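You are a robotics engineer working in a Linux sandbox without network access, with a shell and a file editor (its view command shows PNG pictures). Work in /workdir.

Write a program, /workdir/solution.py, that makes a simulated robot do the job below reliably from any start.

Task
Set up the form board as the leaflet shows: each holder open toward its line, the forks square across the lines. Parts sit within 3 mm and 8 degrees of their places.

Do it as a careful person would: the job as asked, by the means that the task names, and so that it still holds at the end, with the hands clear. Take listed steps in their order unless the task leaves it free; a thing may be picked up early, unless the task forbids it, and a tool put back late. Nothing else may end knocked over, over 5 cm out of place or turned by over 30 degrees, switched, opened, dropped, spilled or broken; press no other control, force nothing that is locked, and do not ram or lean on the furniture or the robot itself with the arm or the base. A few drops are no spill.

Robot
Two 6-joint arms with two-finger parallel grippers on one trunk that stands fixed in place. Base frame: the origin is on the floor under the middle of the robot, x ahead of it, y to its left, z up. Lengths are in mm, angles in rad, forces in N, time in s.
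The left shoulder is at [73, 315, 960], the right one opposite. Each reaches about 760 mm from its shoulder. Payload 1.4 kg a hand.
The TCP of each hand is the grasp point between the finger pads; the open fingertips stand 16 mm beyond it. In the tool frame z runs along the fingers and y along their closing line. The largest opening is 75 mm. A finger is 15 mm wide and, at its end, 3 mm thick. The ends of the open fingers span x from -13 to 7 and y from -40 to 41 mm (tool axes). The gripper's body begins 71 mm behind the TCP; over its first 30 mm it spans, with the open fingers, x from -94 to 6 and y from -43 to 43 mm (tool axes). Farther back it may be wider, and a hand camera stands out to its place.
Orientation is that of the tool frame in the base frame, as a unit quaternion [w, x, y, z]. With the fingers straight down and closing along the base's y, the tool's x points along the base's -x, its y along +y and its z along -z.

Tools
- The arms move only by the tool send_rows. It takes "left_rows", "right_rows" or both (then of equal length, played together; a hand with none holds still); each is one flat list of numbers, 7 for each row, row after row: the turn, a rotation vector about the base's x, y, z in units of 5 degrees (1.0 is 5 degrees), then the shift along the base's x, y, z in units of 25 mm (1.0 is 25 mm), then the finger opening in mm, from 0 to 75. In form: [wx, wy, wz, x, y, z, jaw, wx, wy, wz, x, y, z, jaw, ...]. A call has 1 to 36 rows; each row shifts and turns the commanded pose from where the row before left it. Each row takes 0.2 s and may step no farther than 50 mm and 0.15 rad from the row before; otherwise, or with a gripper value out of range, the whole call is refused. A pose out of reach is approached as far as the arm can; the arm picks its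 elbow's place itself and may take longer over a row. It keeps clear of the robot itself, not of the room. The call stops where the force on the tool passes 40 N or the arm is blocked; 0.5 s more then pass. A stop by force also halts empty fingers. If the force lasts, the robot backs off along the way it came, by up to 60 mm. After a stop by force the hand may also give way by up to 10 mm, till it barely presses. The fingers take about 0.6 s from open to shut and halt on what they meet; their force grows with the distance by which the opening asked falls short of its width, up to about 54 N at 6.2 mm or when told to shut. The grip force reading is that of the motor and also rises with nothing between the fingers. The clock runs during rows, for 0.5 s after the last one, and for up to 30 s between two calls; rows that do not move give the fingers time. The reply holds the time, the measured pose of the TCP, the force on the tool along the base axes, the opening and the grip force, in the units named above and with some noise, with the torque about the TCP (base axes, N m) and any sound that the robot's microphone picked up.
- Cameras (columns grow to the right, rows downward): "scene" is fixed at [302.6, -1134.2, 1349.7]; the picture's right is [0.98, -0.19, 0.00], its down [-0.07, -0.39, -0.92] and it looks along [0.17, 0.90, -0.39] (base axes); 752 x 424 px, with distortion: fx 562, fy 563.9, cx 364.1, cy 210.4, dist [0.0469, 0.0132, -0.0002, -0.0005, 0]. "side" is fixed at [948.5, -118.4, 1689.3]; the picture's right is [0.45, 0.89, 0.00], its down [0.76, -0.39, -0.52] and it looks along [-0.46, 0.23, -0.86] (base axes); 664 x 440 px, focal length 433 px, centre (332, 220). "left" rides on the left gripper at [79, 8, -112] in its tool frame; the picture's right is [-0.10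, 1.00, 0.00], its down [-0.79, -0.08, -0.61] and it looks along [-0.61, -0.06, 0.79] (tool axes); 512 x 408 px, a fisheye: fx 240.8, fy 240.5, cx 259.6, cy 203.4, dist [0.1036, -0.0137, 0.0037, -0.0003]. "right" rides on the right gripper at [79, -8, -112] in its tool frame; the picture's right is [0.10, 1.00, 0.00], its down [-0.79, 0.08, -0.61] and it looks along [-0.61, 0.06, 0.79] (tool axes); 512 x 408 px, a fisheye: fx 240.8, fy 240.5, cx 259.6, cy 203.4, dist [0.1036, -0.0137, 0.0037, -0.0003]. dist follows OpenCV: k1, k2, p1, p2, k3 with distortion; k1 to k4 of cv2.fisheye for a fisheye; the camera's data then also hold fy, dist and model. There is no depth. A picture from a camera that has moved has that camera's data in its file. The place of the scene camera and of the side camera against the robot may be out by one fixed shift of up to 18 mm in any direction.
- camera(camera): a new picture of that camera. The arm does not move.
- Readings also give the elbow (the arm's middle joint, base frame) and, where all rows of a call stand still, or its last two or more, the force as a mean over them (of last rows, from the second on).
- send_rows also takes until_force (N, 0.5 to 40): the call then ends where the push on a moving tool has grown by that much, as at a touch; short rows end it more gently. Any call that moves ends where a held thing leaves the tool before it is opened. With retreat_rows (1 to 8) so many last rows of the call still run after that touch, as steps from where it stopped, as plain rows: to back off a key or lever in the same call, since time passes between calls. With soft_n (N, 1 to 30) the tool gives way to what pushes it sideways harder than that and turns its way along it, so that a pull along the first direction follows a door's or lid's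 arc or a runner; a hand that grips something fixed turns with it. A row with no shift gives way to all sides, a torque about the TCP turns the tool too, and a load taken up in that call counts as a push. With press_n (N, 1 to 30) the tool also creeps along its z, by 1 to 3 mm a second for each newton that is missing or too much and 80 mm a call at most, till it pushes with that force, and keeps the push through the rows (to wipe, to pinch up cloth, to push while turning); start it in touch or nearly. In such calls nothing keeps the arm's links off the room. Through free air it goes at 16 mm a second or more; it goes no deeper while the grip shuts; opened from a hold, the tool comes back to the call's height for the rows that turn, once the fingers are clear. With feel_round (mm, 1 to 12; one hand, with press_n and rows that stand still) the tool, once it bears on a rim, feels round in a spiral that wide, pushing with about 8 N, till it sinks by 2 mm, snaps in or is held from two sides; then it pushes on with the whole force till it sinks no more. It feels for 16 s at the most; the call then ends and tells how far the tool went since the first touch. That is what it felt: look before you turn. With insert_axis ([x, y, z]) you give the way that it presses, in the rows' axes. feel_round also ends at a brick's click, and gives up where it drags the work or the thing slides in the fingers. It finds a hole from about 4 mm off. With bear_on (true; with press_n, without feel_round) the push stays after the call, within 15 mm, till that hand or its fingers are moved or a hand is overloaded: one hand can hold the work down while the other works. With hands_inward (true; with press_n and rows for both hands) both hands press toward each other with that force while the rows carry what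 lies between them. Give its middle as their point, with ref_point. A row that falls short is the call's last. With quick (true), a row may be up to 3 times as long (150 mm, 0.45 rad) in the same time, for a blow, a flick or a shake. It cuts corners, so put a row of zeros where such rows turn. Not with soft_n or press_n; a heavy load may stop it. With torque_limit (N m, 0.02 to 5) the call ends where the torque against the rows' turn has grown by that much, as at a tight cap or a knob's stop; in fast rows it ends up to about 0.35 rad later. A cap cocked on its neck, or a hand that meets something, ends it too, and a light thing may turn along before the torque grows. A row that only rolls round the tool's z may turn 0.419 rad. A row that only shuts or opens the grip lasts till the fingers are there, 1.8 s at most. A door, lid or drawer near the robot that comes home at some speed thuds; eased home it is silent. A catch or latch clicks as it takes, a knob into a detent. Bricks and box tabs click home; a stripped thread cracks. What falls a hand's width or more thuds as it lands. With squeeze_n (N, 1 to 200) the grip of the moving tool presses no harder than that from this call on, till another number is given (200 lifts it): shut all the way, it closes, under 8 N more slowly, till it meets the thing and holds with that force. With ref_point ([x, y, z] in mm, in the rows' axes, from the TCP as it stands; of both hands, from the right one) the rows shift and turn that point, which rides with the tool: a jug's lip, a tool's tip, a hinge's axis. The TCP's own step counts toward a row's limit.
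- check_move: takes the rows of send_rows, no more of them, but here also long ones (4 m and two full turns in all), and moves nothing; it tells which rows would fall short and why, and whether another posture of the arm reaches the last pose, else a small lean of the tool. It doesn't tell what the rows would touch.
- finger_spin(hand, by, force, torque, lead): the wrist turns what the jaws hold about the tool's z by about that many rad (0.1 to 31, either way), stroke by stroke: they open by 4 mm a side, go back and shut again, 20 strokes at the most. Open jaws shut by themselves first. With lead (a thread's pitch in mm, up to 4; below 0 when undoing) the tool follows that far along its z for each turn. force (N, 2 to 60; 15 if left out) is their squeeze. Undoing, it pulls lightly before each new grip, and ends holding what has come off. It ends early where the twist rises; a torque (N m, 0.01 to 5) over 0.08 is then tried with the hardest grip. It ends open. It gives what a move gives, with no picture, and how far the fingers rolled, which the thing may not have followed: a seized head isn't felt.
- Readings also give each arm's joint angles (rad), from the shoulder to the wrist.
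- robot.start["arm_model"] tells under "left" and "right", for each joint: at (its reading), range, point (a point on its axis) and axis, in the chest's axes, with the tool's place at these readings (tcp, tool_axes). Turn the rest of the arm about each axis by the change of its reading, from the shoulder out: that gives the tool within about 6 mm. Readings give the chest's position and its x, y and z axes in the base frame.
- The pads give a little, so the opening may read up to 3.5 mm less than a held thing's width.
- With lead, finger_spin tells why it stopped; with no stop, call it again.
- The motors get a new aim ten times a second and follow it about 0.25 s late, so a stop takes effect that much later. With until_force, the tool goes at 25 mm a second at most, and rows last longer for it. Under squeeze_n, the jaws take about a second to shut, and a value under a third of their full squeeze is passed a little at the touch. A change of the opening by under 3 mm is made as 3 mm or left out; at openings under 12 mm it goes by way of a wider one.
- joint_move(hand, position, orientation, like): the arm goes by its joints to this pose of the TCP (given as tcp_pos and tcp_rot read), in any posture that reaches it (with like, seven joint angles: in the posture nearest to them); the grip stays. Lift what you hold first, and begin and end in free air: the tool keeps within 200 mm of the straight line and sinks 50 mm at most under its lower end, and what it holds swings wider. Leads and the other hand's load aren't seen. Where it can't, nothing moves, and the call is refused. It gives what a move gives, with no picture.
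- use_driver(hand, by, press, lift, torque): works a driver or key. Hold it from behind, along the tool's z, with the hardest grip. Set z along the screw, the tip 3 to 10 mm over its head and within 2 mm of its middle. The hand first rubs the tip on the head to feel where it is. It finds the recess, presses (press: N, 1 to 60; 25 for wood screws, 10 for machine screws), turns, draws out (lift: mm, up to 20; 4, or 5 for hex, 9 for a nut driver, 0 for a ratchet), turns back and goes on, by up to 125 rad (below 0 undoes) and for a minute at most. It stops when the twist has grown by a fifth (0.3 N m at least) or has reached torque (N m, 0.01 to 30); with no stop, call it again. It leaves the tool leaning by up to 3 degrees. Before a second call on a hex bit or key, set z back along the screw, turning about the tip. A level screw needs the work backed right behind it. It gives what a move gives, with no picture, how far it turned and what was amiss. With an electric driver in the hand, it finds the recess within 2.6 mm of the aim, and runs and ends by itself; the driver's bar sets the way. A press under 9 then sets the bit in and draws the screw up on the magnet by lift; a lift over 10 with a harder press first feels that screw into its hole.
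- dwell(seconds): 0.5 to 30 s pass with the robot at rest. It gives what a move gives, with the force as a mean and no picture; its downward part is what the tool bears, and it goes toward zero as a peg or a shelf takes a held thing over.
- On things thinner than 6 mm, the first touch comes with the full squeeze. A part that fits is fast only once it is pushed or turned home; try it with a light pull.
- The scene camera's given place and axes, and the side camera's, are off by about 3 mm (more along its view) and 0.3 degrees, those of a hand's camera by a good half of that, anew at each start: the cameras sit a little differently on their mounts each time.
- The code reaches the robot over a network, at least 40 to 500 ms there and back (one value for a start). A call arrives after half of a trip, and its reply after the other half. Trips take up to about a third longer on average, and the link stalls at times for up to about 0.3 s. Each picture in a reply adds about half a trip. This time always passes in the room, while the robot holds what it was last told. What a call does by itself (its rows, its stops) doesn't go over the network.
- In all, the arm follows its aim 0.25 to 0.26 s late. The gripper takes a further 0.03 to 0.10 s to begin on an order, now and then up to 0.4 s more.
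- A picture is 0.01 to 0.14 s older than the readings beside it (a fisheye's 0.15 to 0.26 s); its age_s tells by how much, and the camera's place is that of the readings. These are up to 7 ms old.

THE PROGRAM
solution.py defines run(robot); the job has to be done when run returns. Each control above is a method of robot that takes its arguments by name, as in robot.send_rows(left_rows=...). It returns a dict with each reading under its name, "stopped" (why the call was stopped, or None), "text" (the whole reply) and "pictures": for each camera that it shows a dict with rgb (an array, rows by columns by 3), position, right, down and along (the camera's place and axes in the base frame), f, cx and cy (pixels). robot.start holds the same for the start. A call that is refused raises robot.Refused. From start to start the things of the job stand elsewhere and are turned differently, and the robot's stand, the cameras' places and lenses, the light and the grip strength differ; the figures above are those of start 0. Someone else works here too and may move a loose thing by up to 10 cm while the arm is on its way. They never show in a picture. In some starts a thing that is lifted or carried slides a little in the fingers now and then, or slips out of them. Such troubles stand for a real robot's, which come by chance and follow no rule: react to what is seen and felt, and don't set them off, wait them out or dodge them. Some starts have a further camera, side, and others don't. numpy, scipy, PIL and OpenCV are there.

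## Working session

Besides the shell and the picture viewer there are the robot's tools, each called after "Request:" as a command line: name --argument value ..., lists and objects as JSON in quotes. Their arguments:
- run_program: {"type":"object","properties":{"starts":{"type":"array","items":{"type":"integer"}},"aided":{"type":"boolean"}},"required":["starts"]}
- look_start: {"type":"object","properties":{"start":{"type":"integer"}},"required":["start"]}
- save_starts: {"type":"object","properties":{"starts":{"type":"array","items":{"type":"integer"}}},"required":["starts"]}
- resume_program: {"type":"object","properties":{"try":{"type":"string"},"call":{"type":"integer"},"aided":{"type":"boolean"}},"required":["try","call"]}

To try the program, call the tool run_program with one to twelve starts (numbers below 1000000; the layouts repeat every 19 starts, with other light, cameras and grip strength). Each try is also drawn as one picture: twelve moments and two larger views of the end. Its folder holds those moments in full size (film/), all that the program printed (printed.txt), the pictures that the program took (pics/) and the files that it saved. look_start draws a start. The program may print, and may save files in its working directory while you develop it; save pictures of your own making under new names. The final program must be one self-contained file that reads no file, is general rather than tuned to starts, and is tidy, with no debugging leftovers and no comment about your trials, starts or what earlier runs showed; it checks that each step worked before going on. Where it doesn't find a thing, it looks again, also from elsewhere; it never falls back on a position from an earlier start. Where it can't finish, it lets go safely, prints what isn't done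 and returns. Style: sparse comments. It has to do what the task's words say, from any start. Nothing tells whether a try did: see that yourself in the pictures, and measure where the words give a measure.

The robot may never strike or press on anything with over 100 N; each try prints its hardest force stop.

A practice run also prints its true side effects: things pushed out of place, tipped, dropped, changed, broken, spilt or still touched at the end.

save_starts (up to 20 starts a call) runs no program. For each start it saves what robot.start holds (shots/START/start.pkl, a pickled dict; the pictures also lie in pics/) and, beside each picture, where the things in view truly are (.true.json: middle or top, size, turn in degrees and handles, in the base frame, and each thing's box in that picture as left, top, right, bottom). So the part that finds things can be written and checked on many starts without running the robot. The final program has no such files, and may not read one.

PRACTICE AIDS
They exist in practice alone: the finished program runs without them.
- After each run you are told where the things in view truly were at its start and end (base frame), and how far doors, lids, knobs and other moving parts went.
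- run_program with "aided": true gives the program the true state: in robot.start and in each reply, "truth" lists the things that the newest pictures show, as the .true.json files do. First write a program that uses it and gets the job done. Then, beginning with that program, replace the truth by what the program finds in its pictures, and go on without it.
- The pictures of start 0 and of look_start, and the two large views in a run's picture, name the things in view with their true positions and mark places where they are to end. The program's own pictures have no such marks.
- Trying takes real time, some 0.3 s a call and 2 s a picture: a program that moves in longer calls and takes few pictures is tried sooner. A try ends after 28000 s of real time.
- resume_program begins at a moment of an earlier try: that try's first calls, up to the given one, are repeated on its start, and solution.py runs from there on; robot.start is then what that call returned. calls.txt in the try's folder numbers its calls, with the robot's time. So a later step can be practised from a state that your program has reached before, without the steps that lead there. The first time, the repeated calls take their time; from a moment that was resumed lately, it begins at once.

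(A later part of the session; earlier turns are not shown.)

```bash
cd /workdir && cat src/10_base.py src/20_station.py src/25_parts.py
```

```text
"""Sets up the form board: holders, clip nests, guide posts and forks, in the leaflet's order.

All places are in the board's frame (origin in the middle of its top, x away from the robot,
y to the left). Every hand picture is registered on the board's drawing, which also calibrates
the arms. Parts are found by fitting their models to the pictures.
"""
import collections
import functools
import itertools

import cv2
import numpy as np
from scipy import ndimage
from scipy.optimize import least_squares
from scipy.sparse.csgraph import dijkstra
from scipy.spatial import ConvexHull, cKDTree
from scipy.spatial.transform import Rotation

PI = np.pi
UP = np.array([0.0, 0.0, 1.0])
rad = np.radians


# ---------------------------------------------------------------- poses

def unit(v):
    v = np.asarray(v, float)
    return v / np.maximum(np.linalg.norm(v, axis=-1, keepdims=True), 1e-12)


def norm(v):
    return np.linalg.norm(v, axis=-1)


def rot(v):
    v = np.asarray(v, float)
    if v.ndim == 1:
        return cv2.Rodrigues(v)[0]
    return Rotation.from_rotvec(np.nan_to_num(v.reshape(-1, 3))).as_matrix().reshape(v.shape + (3,))


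def rotvec(R):
    return Rotation.from_matrix(R.reshape(-1, 3, 3)).as_rotvec().reshape(R.shape[:-1])


def pose(R=np.eye(3), p=(0, 0, 0)):
    R, p = np.asarray(R, float), np.asarray(p, float)
    T = np.zeros(np.broadcast_shapes(R.shape[:-2], p.shape[:-1]) + (4, 4))
    T[..., :3, :3], T[..., :3, 3], T[..., 3, 3] = R, p, 1
    return T


def shift(p):
    return pose(p=p)


def turn(v):
    return pose(rot(v))


def twist(x):
    x = np.asarray(x, float)
    return pose(rot(x[..., :3]), x[..., 3:6])


def untwist(T):
    return np.concatenate([rotvec(T[..., :3, :3]), T[..., :3, 3]], -1)


def inv(T):
    R = np.swapaxes(T[..., :3, :3], -1, -2)
    return pose(R, -(R @ T[..., :3, 3:])[..., 0])


def carry(T, P):
    P = np.asarray(P, float)
    if T.ndim == 2:
        return P @ T[:3, :3].T + T[:3, 3]
    if P.ndim == 1:
        return T[..., :3, :3] @ P + T[..., :3, 3]
    return P @ np.swapaxes(T[..., :3, :3], -1, -2) + T[..., None, :3, 3]


def angle(a, b):
    return np.arccos(np.clip((unit(a) * unit(b)).sum(-1), -1, 1))


def align(a, b):
    """The shortest turn that takes direction a to direction b."""
    axis = np.cross(a, b)
    if norm(axis) < 1e-9:
        axis = np.cross(a, [0.6, 0.8, 0.013])
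    return rot(unit(axis) * angle(a, b))


def blend(A, B, t):
    return pose(rot(rotvec(B[:3, :3] @ A[:3, :3].T) * t) @ A[:3, :3], A[:3, 3] * (1 - t) + B[:3, 3] * t)


# ---------------------------------------------------------------- arm kinematics (base frame)

SIDE = {"left": 1, "right": -1}
Q_LOW = np.array([-2.583, -1.536, 0.035, -1.536, 0.035, -2.059])
Q_HIGH = np.array([3.019, 2.059, 3.054, 1.536, 3.107, 2.059])
Q_SQUARE = np.array([0, 0, PI / 2, PI / 2, PI / 2, 0])
JOINT_AT = np.array([[0, 0, 0], [20, 0, 0], [20, 0, 264], [265, 0, 324], [265, 0, 250], [265, 0, 250.0]])
FINGERS_DOWN = np.diag([-1.0, 1, -1])
UPPER_ARM, FOREARM, FOREARM_BEND = 264.0, np.hypot(245, 60), np.arctan2(60, 245)
LINK_MASS = np.array([1.5, 1.0, 0.47, 0.4, 0.7])
WRIST_LINK, WRIST_IN_TOOL = 74.0, np.array([-44, 0, -166.3])


def forward(side, q):
    """Tool pose, joint points and joint axes, from the arm's root."""
    q = np.asarray(q, float)
    axes = np.array([[0, 0, -side], [0, 1, 0], [0, 1, 0], [0, 1, 0], [side, 0, 0], [0, 0, side]], float)
    T = np.broadcast_to(np.eye(4), q.shape[:-1] + (4, 4))
    points, directions = [], []
    for i in range(6):
        points.append(carry(T, JOINT_AT[i]))
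        directions.append(T[..., :3, :3] @ axes[i])
        R = rot((q[..., i, None] - Q_SQUARE[i]) * axes[i])
        T = T @ pose(R, JOINT_AT[i] - R @ JOINT_AT[i])
    tool = T @ pose(FINGERS_DOWN, JOINT_AT[5] - FINGERS_DOWN @ WRIST_IN_TOOL)
    return tool, np.stack(points, -2), np.stack(directions, -2)


def inverse(side, T):
    """Joint angles for tool poses given from the arm's root; NaN where out of reach."""
    W = carry(T, WRIST_IN_TOOL)
    yaw = np.arctan2(W[..., 1], W[..., 0])
    M = rot(-yaw[..., None] * UP) @ T[..., :3, :3] @ FINGERS_DOWN
    pitch = np.arctan2(M[..., 0, 2], M[..., 2, 2])
    lean = -np.arcsin(np.clip(M[..., 1, 2], -1, 1))
    roll = np.arctan2(M[..., 1, 0], M[..., 1, 1])
    x = np.hypot(W[..., 0], W[..., 1]) - JOINT_AT[1, 0] + WRIST_LINK * np.sin(pitch)
    z = W[..., 2] + WRIST_LINK * np.cos(pitch)
    c = (x * x + z * z - UPPER_ARM ** 2 - FOREARM ** 2) / (2 * UPPER_ARM * FOREARM)
    bend = np.arccos(np.where(np.abs(c) <= 1, c, np.nan))
    q2 = np.arctan2(x, z) - np.arctan2(FOREARM * np.sin(bend), UPPER_ARM + FOREARM * np.cos(bend))
    q3 = bend + FOREARM_BEND
    return np.stack([-side * yaw, q2, q3, pitch + PI - q2 - q3, PI / 2 + side * lean, side * roll], -1)


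def gravity_torque(side, q):
    tool, points, axes = forward(side, q)
    centres = np.concatenate([(points[..., 1:5, :] + points[..., 2:, :]) / 2, carry(tool, (-40, 0, -95))[..., None, :]], -2)
    moments = np.cross(centres[..., None, :, :] - points[..., None, :], -9.81e-3 * UP)
    return ((moments * axes[..., None, :]).sum(-1) * LINK_MASS * (np.arange(6)[:, None] <= np.arange(1, 6))).sum(-1)


def joint_room(q):
    """How far the joints are from their ends and the elbow from straight."""
    room = np.minimum(q - Q_LOW, Q_HIGH - q).min(-1)
    return np.nan_to_num(np.minimum(room, 4 * (0.9985 - np.cos((q[..., 2] - FOREARM_BEND) / 2))), nan=-1.0)


# ---------------------------------------------------------------- convex models

class Solid:
    def __init__(self, vertices, tag="body"):
        self.tag = tag
        self.vertices = np.asarray(vertices, float)
        hull = ConvexHull(self.vertices)
        _, first, face = np.unique(np.round(hull.equations, 4) + 0.0, axis=0, return_index=True, return_inverse=True)
        face = face.ravel()
        self.normals, self.offsets = hull.equations[first, :3], hull.equations[first, 3]
        self.triangles = self.vertices[hull.simplices]
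        self.edges = []
        for i, (corners, beside) in enumerate(zip(hull.simplices, hull.neighbors)):
            for k, j in enumerate(beside):
                if i < j and face[i] != face[j]:
                    a, b = self.vertices[np.delete(corners, k)]
                    self.edges.append((a, b, self.normals[face[i]], self.normals[face[j]]))

    def distance(self, P):
        return (self.normals @ P.reshape(-1, 3).T + self.offsets[:, None]).max(0).reshape(P.shape[:-1])

    def hit(self, origin, rays):
        """Distance along each ray to the solid, inf if it misses."""
        slope = self.normals @ rays.reshape(-1, 3).T
        with np.errstate(divide="ignore", invalid="ignore"):
            t = -(self.normals @ origin.reshape(-1, 3).T + self.offsets[:, None]) / slope
        near, far = np.where(slope < 0, t, -np.inf).max(0), np.where(slope >= 0, t, np.inf).min(0)
        return np.where((near < far) & (near > 0), near, np.inf).reshape(np.broadcast_shapes(origin.shape, rays.shape)[:-1])

    def moved(self, T):
        return Solid(carry(T, self.vertices), self.tag)


def box(x0, x1, y0, y1, z0, z1, tag="body"):
    return Solid(list(itertools.product((x0, x1), (y0, y1), (z0, z1))), tag)


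def lathe(profile, at=(0, 0), tag="body", sides=20):
    a = np.arange(sides) * 2 * PI / sides
    grow = 2 / (1 + np.cos(PI / sides))
    return Solid([(at[0] + grow * r * np.cos(t), at[1] + grow * r * np.sin(t), z) for r, z in profile for t in a], tag)


def rod(a, b, radius, tag="body", sides=6):
    a, b = np.asarray(a, float), np.asarray(b, float)
    return lathe([(radius, 0), (radius, norm(b - a))], tag=tag, sides=sides).moved(pose(align(UP, b - a), a))


def distance(solids, P):
    return np.min([s.distance(P) for s in solids], axis=0)


def depth(solids, origin, rays):
    return np.min([s.hit(origin, rays) for s in solids], axis=0)


def surface_points(solids, step):
    """Points spread over the outside of the solids, corners and edges first."""
    found = [s.vertices for s in solids]
    for s in solids:
        found += [np.linspace(a, b, int(norm(b - a) / step) + 2) for a, b, _, _ in s.edges]
    for s in solids:
        for a, b, c in s.triangles:
            n = int(2 * max(norm(b - a), norm(c - a), norm(c - b)) / step) + 1
            i, j = np.triu_indices(n + 1)
            found.append(a + np.outer(i, b - a) / n + np.outer(j - i, c - a) / n)
    P = np.vstack(found)
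    P = P[distance(solids, P) > -0.3]
    tree, free, keep = cKDTree(P), np.ones(len(P), bool), []
    for i in range(len(P)):
        if free[i]:
            keep.append(i)
            free[tree.query_ball_point(P[i], 0.7 * step)] = False
    return P[keep]


# ---------------------------------------------------------------- the board's drawing and the station

HOLDER_PLACES = {"red": (0, 200, -90), "blue": (118, 70, 180), "yellow": (-90, -202, 90), "green": (80, -200, 135)}
NEST_PLACES = [(0, 22, 0), (-90, -148, 0)]
POST_PLACES = [(25, 94, 0), (-27, -12, 0), (-55, -61, 0), (29, -108, 0)]
FORK_PLACES = [(0, 140, 0), (66, 70, 90), (0, -75, 0), (35, -155, 45), (-90, -105, 0)]
SPARE_HOLES = [(80, 150), (85, -10), (100, -70), (-75, 35)]
FORK_RACK_HOLES = [(x, y) for x in range(-125, 126, 50) for y in (308, 362)]
HOLDER_RACK_HOLES = [(x, y) for x in (86, 22, -42, -106) for y in (-306, -334)]
PIN_PITCH, PIN_LENGTH, TABLE = 28.0, 14.0, -20.0


def place_pose(place):
    return pose(rot(UP * rad(place[2])), (place[0], place[1], 0))


HOLDER_HOLES = [tuple(carry(place_pose(p), (s * PIN_PITCH / 2, 0, 0))[:2])
                for p in HOLDER_PLACES.values() for s in (-1, 1)]
BOARD_HOLES = HOLDER_HOLES + [p[:2] for p in NEST_PLACES + POST_PLACES + FORK_PLACES] + SPARE_HOLES
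HOLE_MARKS = np.array([(*h, -2.2) for h in BOARD_HOLES] + [(*h, 0) for h in FORK_RACK_HOLES + HOLDER_RACK_HOLES])

BOARD = box(-150, 150, -240, 240, TABLE, 0, "board")
STATION = [BOARD,
           box(-145, 145, 287, 383, TABLE, 0, "rack"), box(-145, 145, 275, 395, TABLE, TABLE + 3, "rack"),
           box(-140, 120, -354, -286, TABLE, 0, "rack"), box(-140, 120, -366, -274, TABLE, TABLE + 3, "rack"),
           box(245, 470, -665, -495, TABLE, 110, "bin"), box(285, 470, 495, 685, TABLE, 15, "coil")]
BENCH = box(-207, 470, -685, 685, TABLE - 30, TABLE, "bench")
LEAFLET = Solid([(x, y, TABLE + z) for x, z in ((0, 0), (193, 0), (140, 265), (150, 265)) for y in (-210, 210)], "leaflet")
LEAFLET_ZONE = box(170, 480, -340, 340, TABLE, 250)
SHOULDER_PLATE = box(-80, 162, -440, 440, 830, 895, "robot")


def drawn_lines():
    """The printed strokes as (points, width)."""
    def frame(place, corners):
        return carry(place_pose(place), [(x, y, 0) for x, y in corners])[:, :2]

    def ring(place, r):
        return frame(place, [(r * np.cos(a), r * np.sin(a)) for a in np.linspace(0, 2 * PI, 17)])

    lines = [([(0, 177), (0, 36)], 6), ([(0, 8), (0, -120), (63.7, -183.7)], 6), ([(0, 70), (95, 70)], 3.5),
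             ([(0, -35), (-55, -35), (-90, -70), (-90, -134)], 3.5), ([(-90, -162), (-90, -179)], 3.5),
             ([(143, 233), (-143, 233), (-143, -233), (143, -233), (143, 233)], 0.6),
             ([(-85, 227), (-137, 227), (-137, 83), (-85, 83), (-85, 227)], 0.5)]
    lines += [(frame(p, [(24, 20), (-25, 20), (-25, -20), (24, -20)]), 2) for p in HOLDER_PLACES.values()]
    lines += [(frame(p, [(15.5, 8.5), (-15.5, 8.5), (-15.5, -8.5), (15.5, -8.5), (15.5, 8.5)]), 0.8)
              for p in FORK_PLACES]
    return lines + [(ring(p, 11.9), 1.5) for p in POST_PLACES] + [(ring(p, 13.7), 0.8) for p in NEST_PLACES]


def line_marks():
    """Points on the strokes, clear of holes and crossings, with their directions and widths."""
    marks = []
    for k, (points, width) in enumerate(drawn_lines()):
        for a, b in zip(np.array(points[:-1], float), np.array(points[1:], float)):
            n = max(int(norm(b - a) / (4 if width > 1 else 7)), 1)
            ends = 0.5 if n < 3 else 1
            marks += [(*(a + (b - a) * t), *unit(b - a), width, k) for t in np.linspace(ends / n, 1 - ends / n, max(n - 1, 1))]
    M = np.array(marks)
    gap = norm(M[:, None, :2] - M[None, :, :2]) - M[None, :, 4] / 2
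    keep = (np.where(M[:, None, 5] != M[None, :, 5], gap, 99).min(1) > 3.5)
    keep &= norm(M[:, None, :2] - HOLE_MARKS[None, :, :2]).min(1) > 9.5
    M, zero = M[keep], np.zeros((keep.sum(), 1))
    return np.hstack([M[:, :2], zero]), np.hstack([M[:, 2:4], zero]), M[:, 4]


def ink_map():
    """Distance in mm from each square millimetre of the tops to the nearest print, hole or screw."""
    def at(points):
        return np.rint((np.array(points, float)[..., ::-1] + INK_ORIGIN[::-1]) * 16).astype(np.int32)

    blank = np.ones(2 * INK_ORIGIN, np.uint8)
    for points, width in drawn_lines():
        cv2.polylines(blank, [at(points)], False, 0, max(int(width), 1), shift=4)
    for spots, r in ((BOARD_HOLES, 7), (FORK_RACK_HOLES + HOLDER_RACK_HOLES + SCREWS, 5)):
        for p in spots:
            cv2.circle(blank, at(p).tolist(), 16 * r, 0, -1, shift=4)
    for x0, x1, y0, y1 in LETTERING:
        cv2.rectangle(blank, *at([(x0, y0), (x1, y1)]).tolist(), 0, -1, shift=4)
    return cv2.distanceTransform(blank, cv2.DIST_L2, 5)


SCREWS = [(132, 224), (132, -224), (-132, -224), (-132, 40)]
LETTERING = [(x - 7, x + 7, y - 10, y + 10) for x, y in ((-32, 200), (118, 32), (-122, -202), (122, -200))] + [
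    (-107, -91, 113, 197), (-119, -112, 92, 218), (-132, -124, 115, 196)]
INK_ORIGIN = np.array([160, 400])
INK = ink_map()
HOLES = cKDTree(HOLE_MARKS[:, :2])
LINE_POINTS, LINE_ALONG, LINE_WIDTH = line_marks()


# ---------------------------------------------------------------- the hand (tool frame)

def finger(sign):
    """One finger with its pad at y = 0, as two convex pieces."""
    tip = [(x, y, 15.5) for x in (6.5, -3) for y in (0, 3)]
    neck = [(6.5, 0.5, -7), (6.5, 6, -7), (-19, 0.5, -7), (-19, 4, -7)]
    root = [(6.5, 2.5, -64), (6.5, 24, -64), (6.5, 24, -48), (-82, 2.5, -64), (-90, 24, -64),
            (-60, 2, -46), (-90, 24, -59)]
    return [Solid(np.array(v) * (1, sign, 1), "finger") for v in (tip + neck, neck + root)]


FINGER = {1: finger(1), -1: finger(-1)}
HAND_BODY = [box(-94, 6, -43, 43, -92, -70, "hand"), box(-88, -70, -12, 12, -112, -92, "hand"),
             lathe([(30, -195), (30, -92)], (-44, 0), "hand", 12)]
SLIDE = {s: box(-8, 6.5, -34 * s, 24 * s, -72, -62, "hand") for s in (1, -1)}
CAMERA_ARM = [box(72, 100, -21, 21, -135, -107), rod((-15, 0, -122), (80, 0, -122), 9)]
FINGER_POINTS = np.vstack([P[(P[:, 2] > -12) == tip] for tip, step in ((True, 6.0), (False, 12.0))
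                           for P in [surface_points(FINGER[1], step)]]) + (0, 0.01, 0)
FINGERS = np.vstack([FINGER_POINTS, FINGER_POINTS * (1, -1, 1)])
BODY_POINTS = surface_points(HAND_BODY + CAMERA_ARM, 16.0)


def hand_depth(origin, rays, jaw):
    """Distance along rays (tool frame) to the hand."""
    d = depth(HAND_BODY, origin, rays)
    for s in (1, -1):
        d = np.minimum(d, depth(FINGER[s] + [SLIDE[s]], origin - (0, s * jaw / 2, 0), rays))
    return d



def finger_points(jaw):
    return FINGERS + np.sign(FINGERS) * (0, jaw / 2, 0)


# ---------------------------------------------------------------- the parts (origin on the board's top, z up)

def sphere_points(n):
    z = 1 - (np.arange(n) + 0.5) * 2 / n
    a = np.arange(n) * PI * (3 - 5 ** 0.5)
    return np.c_[np.sqrt(1 - z * z) * np.cos(a), np.sqrt(1 - z * z) * np.sin(a), z]


SIGHTS = sphere_points(240)
Outline = collections.namedtuple("Outline", "points along rim")
Templates = collections.namedtuple("Templates", "spots areas tags points along weights")
TAGS = ("body", "steel", "bore")


class Model:
    def __init__(self, kind, solids, centre, symmetry, detail, boost=(1, 1), pins=((0, 0),), step=2.0):
        """detail is the weight of the metal and the bore in a match, boost that of the colour and of the edges."""
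        self.kind, self.solids, self.symmetry, self.detail, self.boost = kind, solids, symmetry, detail, boost
        self.centre = np.array([0, 0, centre], float)
        self.pins = np.array([(x, y, 0.0) for x, y in pins])
        corners = np.vstack([s.vertices for s in solids])
        self.middle = (corners.min(0) + corners.max(0)) / 2
        self.radius = norm(corners - self.middle).max()
        self.reach = norm(corners - self.centre).max()
        self.hull = corners[ConvexHull(corners).vertices]
        found = []
        for s in solids:
            others = [o for o in solids if o is not s]
            for a, b, n1, n2 in s.edges:
                n = int(np.ceil(norm(b - a) / step))
                for P in a + np.outer((np.arange(n) + 0.5) / n, b - a):
                    sharp = n1 @ n2 < 0.75
                    probes = P + 0.3 * np.array([n1 - 0.5 * n2, n2 - 0.5 * n1])
                    seam = others and distance(others, probes).min() < 0 < distance(others, P[None] + 0.3 * (n1 + n2))
                    buried = others and distance(others, P[None] + 0.3 * (n1 + n2)) < 0
                    if not seam and not buried:
                        found.append((*P, *unit(b - a), *n1, *n2, sharp, norm(b - a) / n))
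        self.edge_table = np.array(found)

    def points(self):
        return surface_points(self.solids, 3.0)

    def few_points(self):
        return surface_points(self.solids, 0.22 * self.radius + 1)

    def templates(self):
        """For each line of sight, points spread over what is seen of the part and along its edges."""
        def spread(count, among):
            return np.linspace(0, among, count, endpoint=False).astype(int)

        grid = np.moveaxis(np.mgrid[-1:1:61j, -1:1:61j], 0, -1).reshape(-1, 2) * self.radius
        cell, rows = (self.radius / 30) ** 2, []
        grid = grid[norm(grid) < self.radius]
        grid = grid[np.argsort(np.rint(grid[:, 0] / 4) * 1e3 + grid[:, 1], kind="stable")]
        tag_of = np.array([TAGS.index(s.tag) for s in self.solids])
        for sight in SIGHTS:
            origins = self.middle + 100 * sight + grid @ align(UP, sight)[:, :2].T
            hits = np.array([s.hit(origins, -sight) for s in self.solids])
            far, tags = hits.min(0), tag_of[hits.argmin(0)]
            spots, areas = [], []
            for count, k in ((70, tags == 0), (30, tags > 0)):
                k = np.flatnonzero(k & np.isfinite(far))
                areas += [len(k) * cell / count] * count
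                spots += list(k[spread(count, len(k))]) if len(k) else [spots[0] if spots else far.argmin()] * count
            edge = self.outline(self.middle + 250 * sight)
            length = np.cumsum(norm(np.cross(edge.along, sight)))
            k = np.searchsorted(length, (np.arange(110) + 0.5) / 110 * length[-1])
            along = edge.along[k] / norm(np.cross(edge.along[k], sight))[:, None] * length[-1] / 110
            rows.append((origins[spots] - far[spots, None] * sight, areas, tags[spots], edge.points[k], along, edge.rim[k]))
        spots, areas, tags, points, along, rim = (np.array(x, np.float32) for x in zip(*rows))
        areas *= np.where(tags > 0, self.detail, 1)
        steel = distance([s for s in self.solids if s.tag == "body"], points) > 0.5
        weights = ((0.7 + 0.3 * rim) * np.where(steel, min(self.detail, 1), 1)).astype(np.float32)
        along /= (norm(along) * rim * weights).sum(1).mean()
        return Templates(spots, areas / areas.sum(1).mean(), tags.astype(np.int32), points, along, weights)

    def lookalikes(self):
        """Turns of the part that leave it looking much the same."""
        turns = Rotation.create_group("O").as_matrix() if self.symmetry else np.array([np.eye(3), np.diag([1.0, -1, -1])])
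        return pose(turns, self.centre - turns @ self.centre)

    def apart(self, A, B):
        """How far poses differ: in mm at the centre, and in rad beyond the part's symmetry."""
        turns = [angle(A[..., :3, 2], B[..., :3, 2])]
        if self.symmetry:
            a = angle(A[..., :3, 0], B[..., :3, 0])
            turns.append(a if self.symmetry == 1 else np.minimum(a, PI - a))
        return norm(carry(A, self.centre) - carry(B, self.centre)), np.max(turns, axis=0)

    def nearest(self, T, like):
        """The pose that is the same as T for this part and turned most like the other."""
        if not self.symmetry:
            return pose(align(like[:3, 2], T[:3, 2]) @ like[:3, :3], T[:3, 3])
        return T @ turn(UP * PI) if self.symmetry == 2 and T[:3, 0] @ like[:3, 0] < 0 else T

    def outline(self, eye):
        """The edge points seen from eye, their directions, lengths and whether they lie on the rim."""
        E = self.edge_table
        front1, front2 = (((eye - E[:, :3]) * E[:, k:k + 3]).sum(1) > 0 for k in (6, 9))
        rim = front1 != front2
        keep = rim | (front1 & (E[:, 12] > 0))
        E, rim = E[keep], rim[keep]
        to = E[:, :3] + 0.05 * (E[:, 6:9] + E[:, 9:12]) - eye
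        seen = depth(self.solids, eye, unit(to)) > norm(to) - 0.5
        return Outline(E[seen, :3], E[seen, 3:6] * E[seen, 13:], rim[seen])


def pin(x=0):
    return lathe([(2.7, -PIN_LENGTH), (3.7, 1 - PIN_LENGTH), (3.7, 0.3)], (x, 0), "steel", 12)


HOLDER = Model("holder", [box(-22.8, 22.8, -17.8, 17.8, 0.3, 9.2), box(-22.8, -16.1, -17.8, 17.8, 9.2, 29.6),
                          box(-16.1, 22.8, 12.9, 17.8, 9.2, 23.6), box(-16.1, 22.8, -17.8, -12.9, 9.2, 23.6),
                          pin(-14), pin(14)], 12, 1, 2.5, (0.9, 1.7), pins=((-14, 0), (14, 0)))
NEST = Model("nest", [lathe([(12, 0), (12, 29.7)]), pin(), lathe([(3.6, 29.6), (3.6, 29.8)], tag="bore", sides=12)],
             14, 0, 2.0, (1, 2.5))
POST = Model("post", [lathe([(10, 0), (10, 4.4)]), lathe([(6.5, 4.4), (6.5, 54.3)]),
                      lathe([(9.35, 54.3), (9.35, 57.2)]), pin()], 28, 0, 1.5)
FORK = Model("fork", [box(-13.2, 13.2, -6.8, 6.8, 0, 12), pin()]
             + [rod((s * x0, 0, z0), (s * x1, 0, z1), 2.4, "steel", 10) for s in (1, -1)
                for x0, z0, x1, z1 in ((8.6, 12, 8.6, 46), (8.6, 46, 12.2, 59.3))], 8, 2, 0.5, (1.5, 1.5))
MODELS = {"red": HOLDER, "blue": HOLDER, "yellow": HOLDER, "green": HOLDER, "white": NEST, "orange": POST, "black": FORK}
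PLACES = ([(colour, place_pose(p)) for colour, p in HOLDER_PLACES.items()] + [("white", place_pose(p)) for p in NEST_PLACES]
          + [("orange", place_pose(p)) for p in POST_PLACES] + [("black", place_pose(p)) for p in FORK_PLACES])
STOCK = collections.Counter(colour for colour, _ in PLACES)
```

```bash
cd /workdir && cat src/30_view.py src/40_arm.py src/45_ground.py
```

```text
# ---------------------------------------------------------------- pictures

def sample(image, uv):
    uv = np.asarray(uv, np.float32)
    flat = uv.reshape(-1, 2)
    if not len(flat):
        return np.zeros(uv.shape[:-1] + image.shape[2:], image.dtype)
    grid = np.resize(flat, (-(-len(flat) // 1024), 1024, 2))
    out = cv2.remap(image, grid, None, cv2.INTER_LINEAR, borderMode=cv2.BORDER_REPLICATE)
    return out.reshape((-1,) + image.shape[2:])[:len(flat)].reshape(uv.shape[:-1] + image.shape[2:])


def peak(score, steps):
    """Place and height of each row's maximum, between the samples."""
    k = np.clip(score.argmax(1), 1, len(steps) - 2)
    rows = np.arange(len(score))
    a, b, c = score[rows, k - 1], score[rows, k], score[rows, k + 1]
    between = np.clip(0.5 * (a - c) / np.minimum(a - 2 * b + c, -1e-9), -1, 1)
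    inner = (b >= a) & (b >= c)
    return steps[k] + between * (steps[1] - steps[0]), np.where(inner, b, -np.inf), k


FAR = 5000
NUDGE = 1e-4
NUDGES = [twist(d * NUDGE) for d in np.eye(6)]
Fix = collections.namedtuple("Fix", "T covariance at A b marks share expected")


class Lens:
    def __init__(self, picture):
        self.focal = np.array([picture["f"], picture.get("fy", picture["f"])])
        self.centre = np.array([picture["cx"], picture["cy"]])
        self.k = np.asarray(picture["dist"], float)
        self.size = np.array(picture["rgb"].shape[1::-1])
        self.grid = self.rays(np.stack(np.meshgrid(*map(np.arange, self.size)), -1))

    def stretch(self, t):
        t2 = t * t
        return 1 + t2 * (self.k[0] + t2 * (self.k[1] + t2 * (self.k[2] + t2 * self.k[3])))

    def project(self, X):
        r = np.hypot(X[..., 0], X[..., 1]) + 1e-9
        t = np.minimum(np.arctan2(r, X[..., 2]), 1.6)
        return X[..., :2] * (t * self.stretch(t) / r)[..., None] * self.focal + self.centre

    def rays(self, uv):
        xy = (np.asarray(uv, float) - self.centre) / self.focal
        t = d = norm(xy) + 1e-12
        for _ in range(8):
            t = d / self.stretch(t)
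        return np.concatenate([xy * (np.sin(t) / d)[..., None], np.cos(t)[..., None]], -1)

    def hand_depth(self, mount, jaw):
        coarse = hand_depth(mount[:3, 3], self.grid[::2, ::2] @ mount[:3, :3].T, jaw)
        return cv2.erode(self.full(np.minimum(coarse, FAR).astype(np.uint16)), np.ones((5, 5)))

    def full(self, half):
        return np.repeat(np.repeat(half, 2, 0), 2, 1)[:self.size[1], :self.size[0]]

    def inside(self, uv, border=3):
        return (((uv >= border) & (uv <= self.size - 1 - border)).all(-1)
                & (norm((uv - self.centre) / self.focal) < 1.16 - border / self.focal[0]))


class View:
    """A hand picture. T is the camera's pose, mount its pose in the tool frame."""

    def __init__(self, picture, lens, mount, T, jaw):
        self.raw, self.lens, self.mount, self.T, self.jaw = picture["rgb"], lens, mount, T, jaw
        self.hand = lens.hand_depth(mount, jaw)
        rgb = self.rgb
        self.ink = np.log(rgb.min(2) + 8)
        self.white = np.percentile(rgb.mean(2), 97)
        self.spots = self.dark_spots(rgb.mean(2))

    @property
    def rgb(self):
        return cv2.GaussianBlur(self.raw.astype(np.float32), (0, 0), 0.6)

    @property
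    def tool(self):
        return self.T @ inv(self.mount)

    def project(self, P, T=None):
        return self.lens.project(carry(inv(self.T if T is None else T), P))

    def rays(self, uv):
        return self.lens.rays(uv) @ self.T[:3, :3].T

    def doubt(self, point):
        """Covariance of the turn about a point, and of its shift, that the doubt in the camera's pose makes."""
        R = self.T[:3, :3]
        J = np.block([[R, np.zeros((3, 3))], [np.cross(R.T, point - self.T[:3, 3]).T, R]])
        return J @ self.covariance @ J.T

    def hand_at(self, uv):
        at = np.clip(np.rint(uv).astype(int), 0, self.lens.size - 1)
        return self.hand[at[..., 1], at[..., 0]]

    def unhidden(self, P, things=(), T=None):
        """Which points are in the picture and hidden neither by the hand nor by the things."""
        T = self.T if T is None else T
        uv, offset = self.project(P, T), P - T[:3, 3]
        reach, rays = norm(offset), unit(offset)
        seen = self.lens.inside(uv) & (self.hand_at(uv) > reach)
        for model, at in things:
            to = carry(at, model.middle) - T[:3, 3]
            near = seen & (norm(np.cross(rays, to)) < model.radius + 1)
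            if near.any():
                seen[near] = depth(model.solids, carry(inv(at), T[:3, 3]), rays[near] @ at[:3, :3]) > reach[near] - 1
        return seen

    @staticmethod
    def dark_spots(gray):
        """Middles of the round dark spots on a light ground."""
        ground = cv2.morphologyEx(gray, cv2.MORPH_CLOSE, cv2.getStructuringElement(cv2.MORPH_ELLIPSE, (27, 27)))
        dark = (ground - gray) / (ground + 1) * (ground > 0.45 * np.percentile(ground, 90))
        labels, _ = ndimage.label(dark > 0.45)
        spots = [(-99.0, -99.0)]
        for i, where in enumerate(ndimage.find_objects(labels)):
            m = labels[where] == i + 1
            if 3 <= m.sum() <= 400 and max(m.shape) < 3 * min(m.shape) and m.mean() > 0.5:
                y, x = ndimage.center_of_mass(m * (dark[where] - 0.4))
                spots.append((x + where[1].start, y + where[0].start))
        return np.array(spots)

    def match_marks(self, T, reach, things):
        """Pairs board marks with the picture: points, image normals, targets along them, and spreads."""
        holes = HOLE_MARKS[self.unhidden(HOLE_MARKS, things, T)]
        holes = holes[(T[2, 3] - holes[:, 2]) / norm(holes - T[:3, 3]) ** 2 > 1 / 900]
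        gap, k = cKDTree(self.spots).query(self.project(holes, T))
        expected = 2 * len(holes)
        holes, spots = holes[gap < reach + 0.5], self.spots[k[gap < reach + 0.5]]
        found = [(holes, np.tile(n, (len(holes), 1)), spots @ n, 0.2 + 45 / norm(holes - T[:3, 3]), np.ones(len(holes)))
                 for n in np.eye(2)]

        seen = self.unhidden(LINE_POINTS, things, T)
        P, along, width = LINE_POINTS[seen], LINE_ALONG[seen], LINE_WIDTH[seen]
        uv = self.project(P, T)
        tangent = unit(self.project(P + along, T) - uv)
        n = tangent[:, ::-1] * (1, -1)
        wide = width * np.abs(((self.project(P + np.cross(along, UP), T) - uv) * n).sum(1))
        steps = np.arange(-reach - 0.5, reach + 0.6, 0.5)

        def profile(aside):
            at = uv[:, None] + (steps + aside[:, None])[..., None] * n[:, None]
            return np.mean([sample(self.ink, at + s * tangent[:, None]) for s in (-1.5, 0, 1.5)], 0)

        core = np.maximum(wide / 2 - 1, 0.3)
        a, b = profile(-wide / 2 - 2), profile(wide / 2 + 2)
        ridge = (a + b - profile(-core) - profile(core)) / 2
        offset, height, k = peak(ridge - 0.6 * np.abs(a - b), steps)
        paper = np.minimum(a, b)[np.arange(len(k)), k] > np.log(0.45 * self.white)
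        good = paper & (height > 0.04 + 0.07 * np.minimum(wide, 3)) & (wide > 0.25) & (wide < 16)
        plain = 0.25 * ((wide > 1.2) & (wide < 16))
        found.append((P[good], n[good], ((uv * n).sum(1) + offset)[good], np.where(width[good] > 1, 0.45, 0.7), plain[good]))
        return [np.concatenate(x) for x in zip(*found)], expected + plain.sum()

    def register(self, start, covariance, things=(), T=None, widest=None):
        """Fits the camera's pose to the board's marks, given its expected pose and the covariance of that."""
        T = start if T is None else T
        prior = np.linalg.inv(covariance)
        spread = np.sqrt(np.trace(covariance[:3, :3]) + np.trace(covariance[3:, 3:]) / 200 ** 2) * self.lens.focal[0]
        widest = widest or np.clip(2.5 * spread, 3, 10)
        for reach in [r for r in (10, 7, 4.5, 3) if r <= widest] + [2, 2]:
            (P, n, target, sigma, worth), expected = self.match_marks(T, reach, things)
            for _ in range(4):
                uv = self.project(P, T)
                miss = target - (uv * n).sum(1)
                J = np.stack([((self.project(P, T @ d) - uv) * n).sum(1) / NUDGE for d in NUDGES], 1)
                w = 1 / sigma / (1 + (miss / (0.3 * reach)) ** 2)
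                A, b, at = J * w[:, None], miss * w, T
                T = T @ twist(np.linalg.solve(A.T @ A + prior, A.T @ b - prior @ untwist(inv(start) @ T)))
        marks = float(worth @ np.exp(-(miss / 1.2) ** 2))
        reduced = np.linalg.qr(np.vstack([np.c_[A, b], np.zeros((7, 7))]), mode="r")[:6]
        return Fix(T, np.linalg.inv(A.T @ A + prior), at, reduced[:, :6], reduced[:, 6], marks, marks / max(expected, 1), expected)

    def board_white(self):
        P = np.stack(np.meshgrid(np.arange(-140, 141, 7), np.arange(-230, 231, 7), [0.0]), -1).reshape(-1, 3)
        seen = sample(self.rgb, self.project(P[self.unhidden(P)]))
        return np.median(seen[seen.sum(1) >= np.median(seen.sum(1))], 0) if len(seen) > 40 else np.full(3, self.white)

    def board_guesses(self, T, count=8):
        """Camera poses that lay the board's holes on the dark spots; only T's height and tilt need be near."""
        votes = []
        yaws = rot(UP * rad(np.arange(-30, 31, 3.0))[:, None])
        holes = HOLE_MARKS @ np.swapaxes(yaws, 1, 2)
        for ax, ay in itertools.product(rad(np.arange(-8, 9, 2.0)), repeat=2):
            R = rot((ax, ay, 0)) @ T[:3, :3]
            rays = self.lens.rays(self.spots[1:]) @ R.T
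            rays = rays[rays[:, 2] < -0.4]
            centres = (rays * T[2, 3] / -rays[:, 2:])[None, :, None, :2] - holes[:, None, :, :2]
            for yaw, found in zip(yaws, centres):
                cell = np.clip(found.reshape(-1, 2) / 6 + 100, 0, 199).astype(int)
                grid = np.bincount(cell @ (200, 1), minlength=200 ** 2).reshape(200, 200).astype(np.float32)
                grid = cv2.GaussianBlur(grid[1:-1, 1:-1], (3, 3), 1.0)
                best = (np.array(np.unravel_index(grid.argmax(), grid.shape)) - 98.5) * 6
                votes.append((grid.max(), inv(pose(yaw, (*best, 0))) @ pose(R, (0, 0, T[2, 3]))))
        return [v[1] for v in sorted(votes, key=lambda v: -v[0])[:count]]


# ---------------------------------------------------------------- an arm and its calibration

BOARD_GUESS = np.array([460.0, -30, 760])
# joint offsets, sag per N m, play against the last way, play with the load, wind-up, root pose, camera mount
CALIBRATION_MEAN = np.r_[np.zeros(6), np.array([0, 0.6, 0.7, 4.5, 4, 0, -2.6, -0.3, -0.3, -0.7, -0.7, -0.7,
                                                0, 0, 0, 1.7, 1.7, 1.7]) * 1e-3, [-0.08] * 6, np.zeros(12)]
CALIBRATION_SPREAD = np.r_[np.array([15, 15, 15, 45, 45, 45, 0.01, 0.3, 0.5, 2, 2, 2] + [0.6] * 12) * 1e-3, [0.03] * 6,
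                           0.008, 0.015, 0.3, 200, 200, 15, [0.003] * 3, [1.7] * 3]
POSE_NOISE = np.array([1.5e-3] * 3 + [0.3] * 3)
PLAY = 0.005
STIFFNESS = np.array([80, 80, 80, 10, 10, 10]) * 1e3
# how far a joint's aim leads it by friction, by friction per N m and per N m of load
LEAD_MEAN = np.array([[4.2, 3.5, 3.5, 6.0, 8.5, 7.8], [0, 1.05, 0.9, 1, 1, 0], [0, -0.3, 0, 0, 0, 0]]) * 1e-3
LEAD_SPREAD = np.repeat([1.5, 0.25, 0.3], 6) * 1e-3
LEAD_NOISE = np.array([1.5, 3, 2.5, 3, 2, 2.5]) * 1e-3
COMMAND_SPREAD = np.r_[[0.005] * 3, [2.0] * 3, np.zeros(18)]
LINK_BLEND = np.array([np.maximum(1 - np.abs(np.arange(6) - t), 0) for t in np.r_[1:3.1:0.2, 3.5, 4]])
HAND_BALLS = np.array([(0, 0, -20), (-60, 0, -80), (-15, 0, -80), (-44, 0, -125), (70, 0, -120.0)])


class Stopped(Exception):
    pass


class Arm:
    def __init__(self, robot, name):
        self.robot, self.name, self.side = robot, name, SIDE[name]
        self.root_in_base = np.asarray(robot.start["chest position"], float).round() + (60, 300 * self.side, 0)
        self.x, self.covariance = CALIBRATION_MEAN.copy(), np.diag(CALIBRATION_SPREAD ** 2)
        self.root_guess = shift(self.root_in_base - BOARD_GUESS)
        self.fixes, self.whites, self.way, self.q = [], [], np.zeros(6), None
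        self.leads, self.lead_covariance = LEAD_MEAN.copy(), np.diag(np.r_[np.zeros(6), LEAD_SPREAD] ** 2)
        self.start_over(robot.start)
        self.jaw, self.partner = min(self.width, 75.0), None
        picture = self.picture(robot.start)
        self.lens = Lens(picture)
        self.given_mount = inv(self.sent) @ self.given_camera(picture)
        self.open_view = cv2.erode(self.lens.hand_depth(self.given_mount, 75), np.ones((25, 25))) > 1e3

    def picture(self, reply=None):
        if reply is None or self.name not in reply["pictures"]:
            reply = self.robot.camera(camera=self.name)
        return reply["pictures"][self.name]

    def given_camera(self, picture):
        R = Rotation.from_matrix(np.array([picture[k] for k in ("right", "down", "along")]).T).as_matrix()
        return pose(R, picture["position"] - self.root_in_base)

    def read(self, reply):
        q = np.delete(np.asarray(reply[self.name + "_joint angles"], float), 2)
        if self.q is not None:
            self.way = np.clip(self.way + 2 * (q - self.q) / PLAY, -1, 1)
        self.q, self.width = q, reply[self.name + "_gripper_width"]
        self.force = np.asarray(reply[self.name + "_contact_force"], float)  #dev

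    def start_over(self, reply):
        """At the start and after a stop, the robot's commanded pose is the measured one."""
        self.read(reply)
        self.aim, self.sent = self.q.copy(), forward(self.side, self.q)[0]
        self.lead_covariance[:6] = self.lead_covariance[:, :6] = 0
        self.lead_covariance += np.diag(COMMAND_SPREAD ** 2)

    # ---- where the hand truly is

    def joint_error(self, x, torque, way=0, lag=0):
        return (x[..., :6] + x[..., 6:12] * torque + x[..., 12:18] * way + x[..., 18:24] * np.tanh(torque / 0.05)
                + x[..., 24:30] * lag)

    def root(self, x):
        return self.root_guess @ twist(x[..., 30:36])

    def mount(self, x):
        return self.given_mount @ twist(x[..., 36:42])

    def tool_at(self, x, q, torque, way, lag):
        return self.root(x) @ forward(self.side, q + self.joint_error(x, torque, way, lag))[0]

    @property
    def state(self):
        return self.q, gravity_torque(self.side, self.q), self.way.copy(), self.aim - self.q

    @property
    def tool(self):
        return self.tool_at(self.x, *self.state)

    def links(self, q):
        """Tool poses and points along the arm, in the board's frame, for joint readings q."""
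        tool, joints, axes = forward(self.side, q + self.joint_error(self.x, gravity_torque(self.side, q)))
        wrist_motor = joints[..., 4:5, :] + 50 * self.side * axes[..., 4:5, :]
        points = np.concatenate([LINK_BLEND @ joints, wrist_motor], -2)
        return self.root(self.x) @ tool, carry(self.root(self.x), points)

    def bulk(self, q):
        """Middles of balls of about 50 mm radius that cover the arm and its hand."""
        tool, points = self.links(q)
        return np.concatenate([points, carry(tool, HAND_BALLS)], -2)

    def solve(self, T, rough=False):
        """The joint readings at which the tool truly is at T."""
        q = inverse(self.side, inv(self.root(self.x)) @ T) - self.x[:6]
        return q if rough else q + self.x[:6] - self.joint_error(self.x, gravity_torque(self.side, q))

    def cameras(self, states):
        """Camera poses for the states, under the calibration and under each of its nudges."""
        x = (self.x + np.vstack([np.zeros(len(self.x)), np.diag(CALIBRATION_SPREAD * NUDGE)]))[:, None]
        return self.tool_at(x, *map(np.array, zip(*states))) @ self.mount(x)

    def expected_camera(self, state):
        cameras = self.cameras([state])[:, 0]
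        J = untwist(inv(cameras[0]) @ cameras[1:]).T / NUDGE / CALIBRATION_SPREAD
        return cameras[0], J @ self.covariance @ J.T + np.diag((1.5 * POSE_NOISE) ** 2)

    def adopt(self, other):
        """Takes the board's place from the other arm as a first guess."""
        self.root_guess = other.root(other.x) @ shift(self.root_in_base - other.root_in_base)

    def calibrate(self, rounds=2):
        states, fixes = zip(*self.fixes)
        noise = np.ones((len(fixes), 1, 1)) * POSE_NOISE
        noise[-1] *= 0.5
        A, b, at = (np.array([getattr(f, k) for f in fixes]) for k in ("A", "b", "at"))
        whiten = np.linalg.inv(np.linalg.cholesky(np.eye(6) + A * noise ** 2 @ np.swapaxes(A, 1, 2)))
        for k in range(rounds):
            miss = (whiten @ (A @ untwist(inv(at) @ self.cameras(states))[..., None] - b[..., None]))[..., 0]
            w = 1 / np.sqrt(1 + (miss[0] ** 2).sum(-1, keepdims=True) / 20) if k else 1.0
            J, r = ((miss[1:] - miss[0]) * w).reshape(len(self.x), -1).T / NUDGE, (miss[0] * w).ravel()
            covariance = np.linalg.inv(J.T @ J + np.eye(len(self.x)))
            pull = J.T @ r + (self.x - CALIBRATION_MEAN) / CALIBRATION_SPREAD
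            self.x = self.x - covariance @ pull * CALIBRATION_SPREAD
        self.covariance = covariance * np.outer(CALIBRATION_SPREAD, CALIBRATION_SPREAD)

    def look(self, things=(), held=None, reply=None):
        """Takes a picture, places it by the board's marks and improves the calibration with it."""
        state = self.state
        T, covariance = self.expected_camera(state)
        view = View(self.picture(reply), self.lens, self.mount(self.x), T, self.width)
        things = list(things) + ([(held[0], view.tool @ held[1])] if held else [])
        unsure = np.sqrt(np.trace(covariance[:3, :3])) > 0.015
        fix = view.register(T, covariance, things)
        if fix.share < 0.6 and (unsure or fix.expected > 20):
            others = [view.register(T, covariance * 9, things, guess, 7) for guess in view.board_guesses(T)]
            fix = max([fix] + [f for f in others if f.marks > 14 and f.share > 0.55], key=lambda f: f.marks)
        view.placed = fix.share > 0.5 and fix.marks > (30 if unsure else 3)
        view.sure, view.arm, view.state, view.covariance = view.placed or not unsure, self, state, covariance
        if view.placed:
            view.T, view.covariance = fix.T, fix.covariance
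            if fix.marks > 25:
                self.whites.append(view.board_white())
            self.fixes.append((state, fix))
            self.calibrate(6 if unsure else 2)
            view.mount = self.mount(self.x)
        return view

    def replace(self, view, things):
        """Places an earlier picture anew, with the calibration as it is now."""
        view.T, view.covariance = self.expected_camera(view.state)
        fix = view.register(view.T, view.covariance, things)
        if fix.share > 0.5 and fix.marks > 3:
            view.T, view.covariance = fix.T, fix.covariance

    # ---- moving

    def lead_terms(self, q, way):
        torque = gravity_torque(self.side, q)
        return np.stack(np.broadcast_arrays(way, way * np.abs(torque), torque), -2)

    def lead(self, q, way):
        return (self.lead_terms(q, way) * self.leads).sum(-2)

    def learn_lead(self, way):
        """Learns the friction, and how far the robot's commanded pose has drifted from the one reckoned here."""
        tool, points, axes = forward(self.side, self.aim)
        drift = np.linalg.pinv(np.c_[axes @ tool[:3, :3], np.cross(axes, tool[:3, 3] - points)].T)
        A = np.hstack([drift] + [np.diag(term) for term in self.lead_terms(self.q, way)])[way != 0]
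        miss = (self.aim - self.q - self.lead(self.q, way))[way != 0]
        P = self.lead_covariance + np.diag((0.04 * COMMAND_SPREAD) ** 2)
        expected = A @ P @ A.T + np.diag(LEAD_NOISE[way != 0] ** 2)
        gain = P @ A.T @ np.linalg.inv(expected * np.maximum(np.diag(miss ** 2 / np.diag(expected) / 4), 1))
        step, self.lead_covariance = gain @ miss, P - gain @ A @ P
        self.leads += step[6:].reshape(3, 6)
        self.aim = self.aim - drift @ step[:6]
        self.sent = pose(self.sent[:3, :3] @ rot(-step[:3]), self.sent[:3, 3] - step[3:6])

    def send(self, aims, jaw=None):
        """Sends joint aims as rows, one each 0.2 s, in steps that rounding does not change."""
        self.jaw = self.jaw if jaw is None else float(np.clip(jaw, 0, 75))
        rows = []
        for T in forward(self.side, np.asarray(aims))[0]:
            w, d = rotvec(T[:3, :3] @ self.sent[:3, :3].T), T[:3, 3] - self.sent[:3, 3]
            n = int(max(norm(w) / 0.148, norm(d) / 49)) + 1
            w, d = (w / n / rad(5)).round(3), (d / n).round(1)
            rows += [[*w, *(d / 25), self.jaw]] * n
            self.sent = pose(rot(n * w * rad(5)) @ self.sent[:3, :3], self.sent[:3, 3] + n * d)
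        self.aim = aims[-1]
        for i in range(0, len(rows), 36):
            reply = self.robot.send_rows(**{self.name + "_rows": np.ravel(rows[i:i + 36]).tolist()})
            if reply["stopped"]:
                self.start_over(reply)
                self.partner.start_over(reply)
                raise Stopped(reply["stopped"])
            self.read(reply)

    def follow(self, path, jaw=None, free=True):
        """Takes the joints along a path of readings, leading each one by its friction."""
        steps = np.diff(np.vstack([self.q, path]), axis=0)
        middle = self.lead(self.q, 0.0)
        ways = [np.clip((self.aim - self.q - middle) / (self.lead(self.q, 1.0) - middle), -1, 1)]
        for step in steps:
            ways.append(np.clip(np.where(ways[-1] * step > 0, ways[-1], 0) + step / 0.0015, -1, 1))
        aims = list(path + self.lead(path, np.array(ways[1:])))
        self.send(aims + aims[-1:], jaw)
        last = steps[-4:].sum(0)
        self.way = np.where(np.abs(last) > PLAY, np.sign(last), self.way)
        if free:
            self.learn_lead(np.where((np.abs(last) > 0.012) & (ways[-1] == np.sign(last)), ways[-1], 0))

    def settle(self, T, point=(0, 0, 0), within=0.8, tries=3):
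        """Nudges the joints till a point of the tool is where it would be at pose T."""
        for _ in range(tries):
            miss = carry(self.tool, point) - carry(T, point)
            if norm(miss * (1, 1, 0.6)) < within:
                break
            goal = self.solve(T) - self.joint_error(self.x, 0, self.way) + self.x[:6]
            way = np.sign(goal - self.q) * (np.abs(goal - self.q) > np.array([1.2, 1.2, 1.5, 2.5, 2.5, 6]) * 1e-3)
            still = (self.aim + self.q + self.lead(self.q, 0.0)) / 2
            self.send([np.where(way, goal + self.lead(goal, 0.9 * way), still)] * 2)
        return norm(carry(self.tool, point) - carry(T, point))

    def grip(self, jaw):
        """Moves the fingers alone, with the joints' aims eased so that the hand stays."""
        self.send([(self.aim + self.q + self.lead(self.q, 0.0)) / 2] * 5, jaw)

    def paced(self, path, speed):
        """Resamples a dense joint path into rows that start and end softly; speed in mm/s."""
        tools = forward(self.side, path)[0]
        steps = np.maximum(norm(np.diff(tools[:, :3, 3], axis=0)), 330 * norm(untwist(inv(tools[:-1]) @ tools[1:])[:, :3]))
        s = np.r_[0, np.cumsum(steps + 1e-6)]
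        ramp = np.minimum(0.2 * speed, 2.0 * 1.7 ** np.arange(200))
        n = 1
        while True:
            pace = np.minimum(np.minimum(0.2 * speed, 3 * ramp[:n]), ramp[:n][::-1])
            if pace.sum() >= s[-1] or n == len(ramp):
                break
            n += 1
        return np.stack([np.interp(np.cumsum(pace) * s[-1] / pace.sum(), s, q) for q in path.T], 1)

    def travel(self, stops, speed=230, **options):
        """Goes through joint postures."""
        stops = [self.q] + list(stops)
        self.follow(np.vstack([self.paced(np.linspace(a, b, 30), speed) for a, b in zip(stops, stops[1:])]), **options)

    def glide(self, *poses, speed=80, **options):
        """Goes straight through tool poses."""
        poses = [self.links(self.q)[0]] + list(poses)
        dense = self.solve(np.array([blend(a, b, t) for a, b in zip(poses[:-1], poses[1:]) for t in np.linspace(0, 1, 12)]))
        dense = dense[np.isfinite(dense).all(1)]
        self.follow(self.paced(np.vstack([self.q, np.clip(dense, Q_LOW + 0.02, Q_HIGH - 0.02)]), speed), **options)

    def stroke(self, poses, force):
        """Draws the fingertips through tool poses, pressing down with about this force, till they slip off."""
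        tip, drift = 15 * UP, np.zeros(3)
        for T, push in [(poses[0], force / 2)] + [(T, force) for T in poses]:
            q = self.solve(shift(-drift) @ T)
            tool, points, axes = forward(self.side, q)
            q = q + self.lead(q, 0.0) - push * np.cross(axes, carry(tool, tip) - points)[:, 2] / STIFFNESS
            if not np.isfinite(q).all():
                break
            self.send(np.linspace(self.aim, q, 5)[1:])
            miss = carry(self.tool, tip) - carry(T, tip)
            if miss[2] < -7:
                break
            drift = np.clip(drift + miss * (0.5, 0.5, 0), -18, 18)

    def wiggle(self, poses, radii, rows=8):
        """Goes through tool poses, one for each level circle that it runs on the way."""
        t = np.arange(1, rows * (len(poses) - 1) + 1) / rows
        circle = np.interp(t, np.arange(len(radii)), radii)[:, None] * np.c_[np.cos(2 * PI * t), np.sin(2 * PI * t), 0 * t]
        along = [blend(poses[k], poses[k + 1], s - k) for s, k in zip(t, np.ceil(t - 1e-9).astype(int) - 1)]
        self.follow(self.solve(shift(circle) @ np.array(along)), free=False)

# ---------------------------------------------------------------- room to move

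class Ground:
    """A height map of solids and parts, widened in steps so that it tells how much room a point has."""
    LOW, CELL, SHAPE = np.array([-420.0, -760]), 1.5, np.array([620, 1014])
    STEPS = np.array([0, 1, 2, 3, 5, 8, 12, 17])
    LINK_ROOM = 45.0

    def __init__(self, things, base=None):
        self.height = np.full(self.SHAPE, -200, np.float32) if base is None else base.height.copy()
        down, high = unit((1e-6, 2e-6, -1)), 400.0
        for solids, T in things:
            corners = carry(T, np.vstack([s.vertices for s in solids]))
            (i0, j0), (i1, j1) = self.cell(corners.min(0)), self.cell(corners.max(0)) + 1
            P = np.full((i1 - i0, j1 - j0, 3), high)
            P[..., :2] = self.LOW + self.CELL * np.moveaxis(np.mgrid[i0:i1, j0:j1], 0, -1)
            top = high - depth(solids, carry(inv(T), P), down @ T[:3, :3])
            self.height[i0:i1, j0:j1] = np.maximum(self.height[i0:i1, j0:j1], top)

    def cell(self, P):
        return np.clip((P[..., :2] - self.LOW) / self.CELL + 0.5, 0, self.SHAPE - 1).astype(np.int32)

    def index(self, P):
        cell = self.cell(P)
        return cell[..., 0] * self.SHAPE[1] + cell[..., 1]

    def widened(self):
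        maps = [self.height]
        for r in list(np.diff(self.STEPS)) + [int(self.LINK_ROOM / self.CELL) - self.STEPS[-1]]:
            x, y = np.mgrid[-r:r + 1, -r:r + 1]
            maps.append(cv2.dilate(maps[-1], (np.hypot(x, y) < r + 0.45).astype(np.uint8)))
        return np.stack(maps[:-1], -1).reshape(-1, len(self.STEPS)), maps[-2].ravel(), maps[-1].ravel()

    def top(self, P):
        return self.height.ravel()[self.index(P)]

    def room(self, P):
        """About how far each point is from everything, up to 25 mm."""
        tops, widest, _ = self.widened
        k, z, reach = self.index(P), P[..., 2], self.STEPS * self.CELL
        room = np.full(z.shape, reach[-1])
        near = z - widest[k] < reach[-1]
        room[near] = np.minimum(z[near, None] - tops[k[near]], reach).max(1)
        return room

    def link_room(self, P):
        return P[..., 2] - self.widened[2][self.index(P)] - self.LINK_ROOM + 10

    def in_sight(self, P, rays):
        """Whether the ways from the points along the rays are open."""
        ways = [P + rays * d for d in (10, 20, 32, 48, 70, 100, 140, 190)]
        return np.all([W[..., 2] > self.top(W) for W in ways], axis=0)
```

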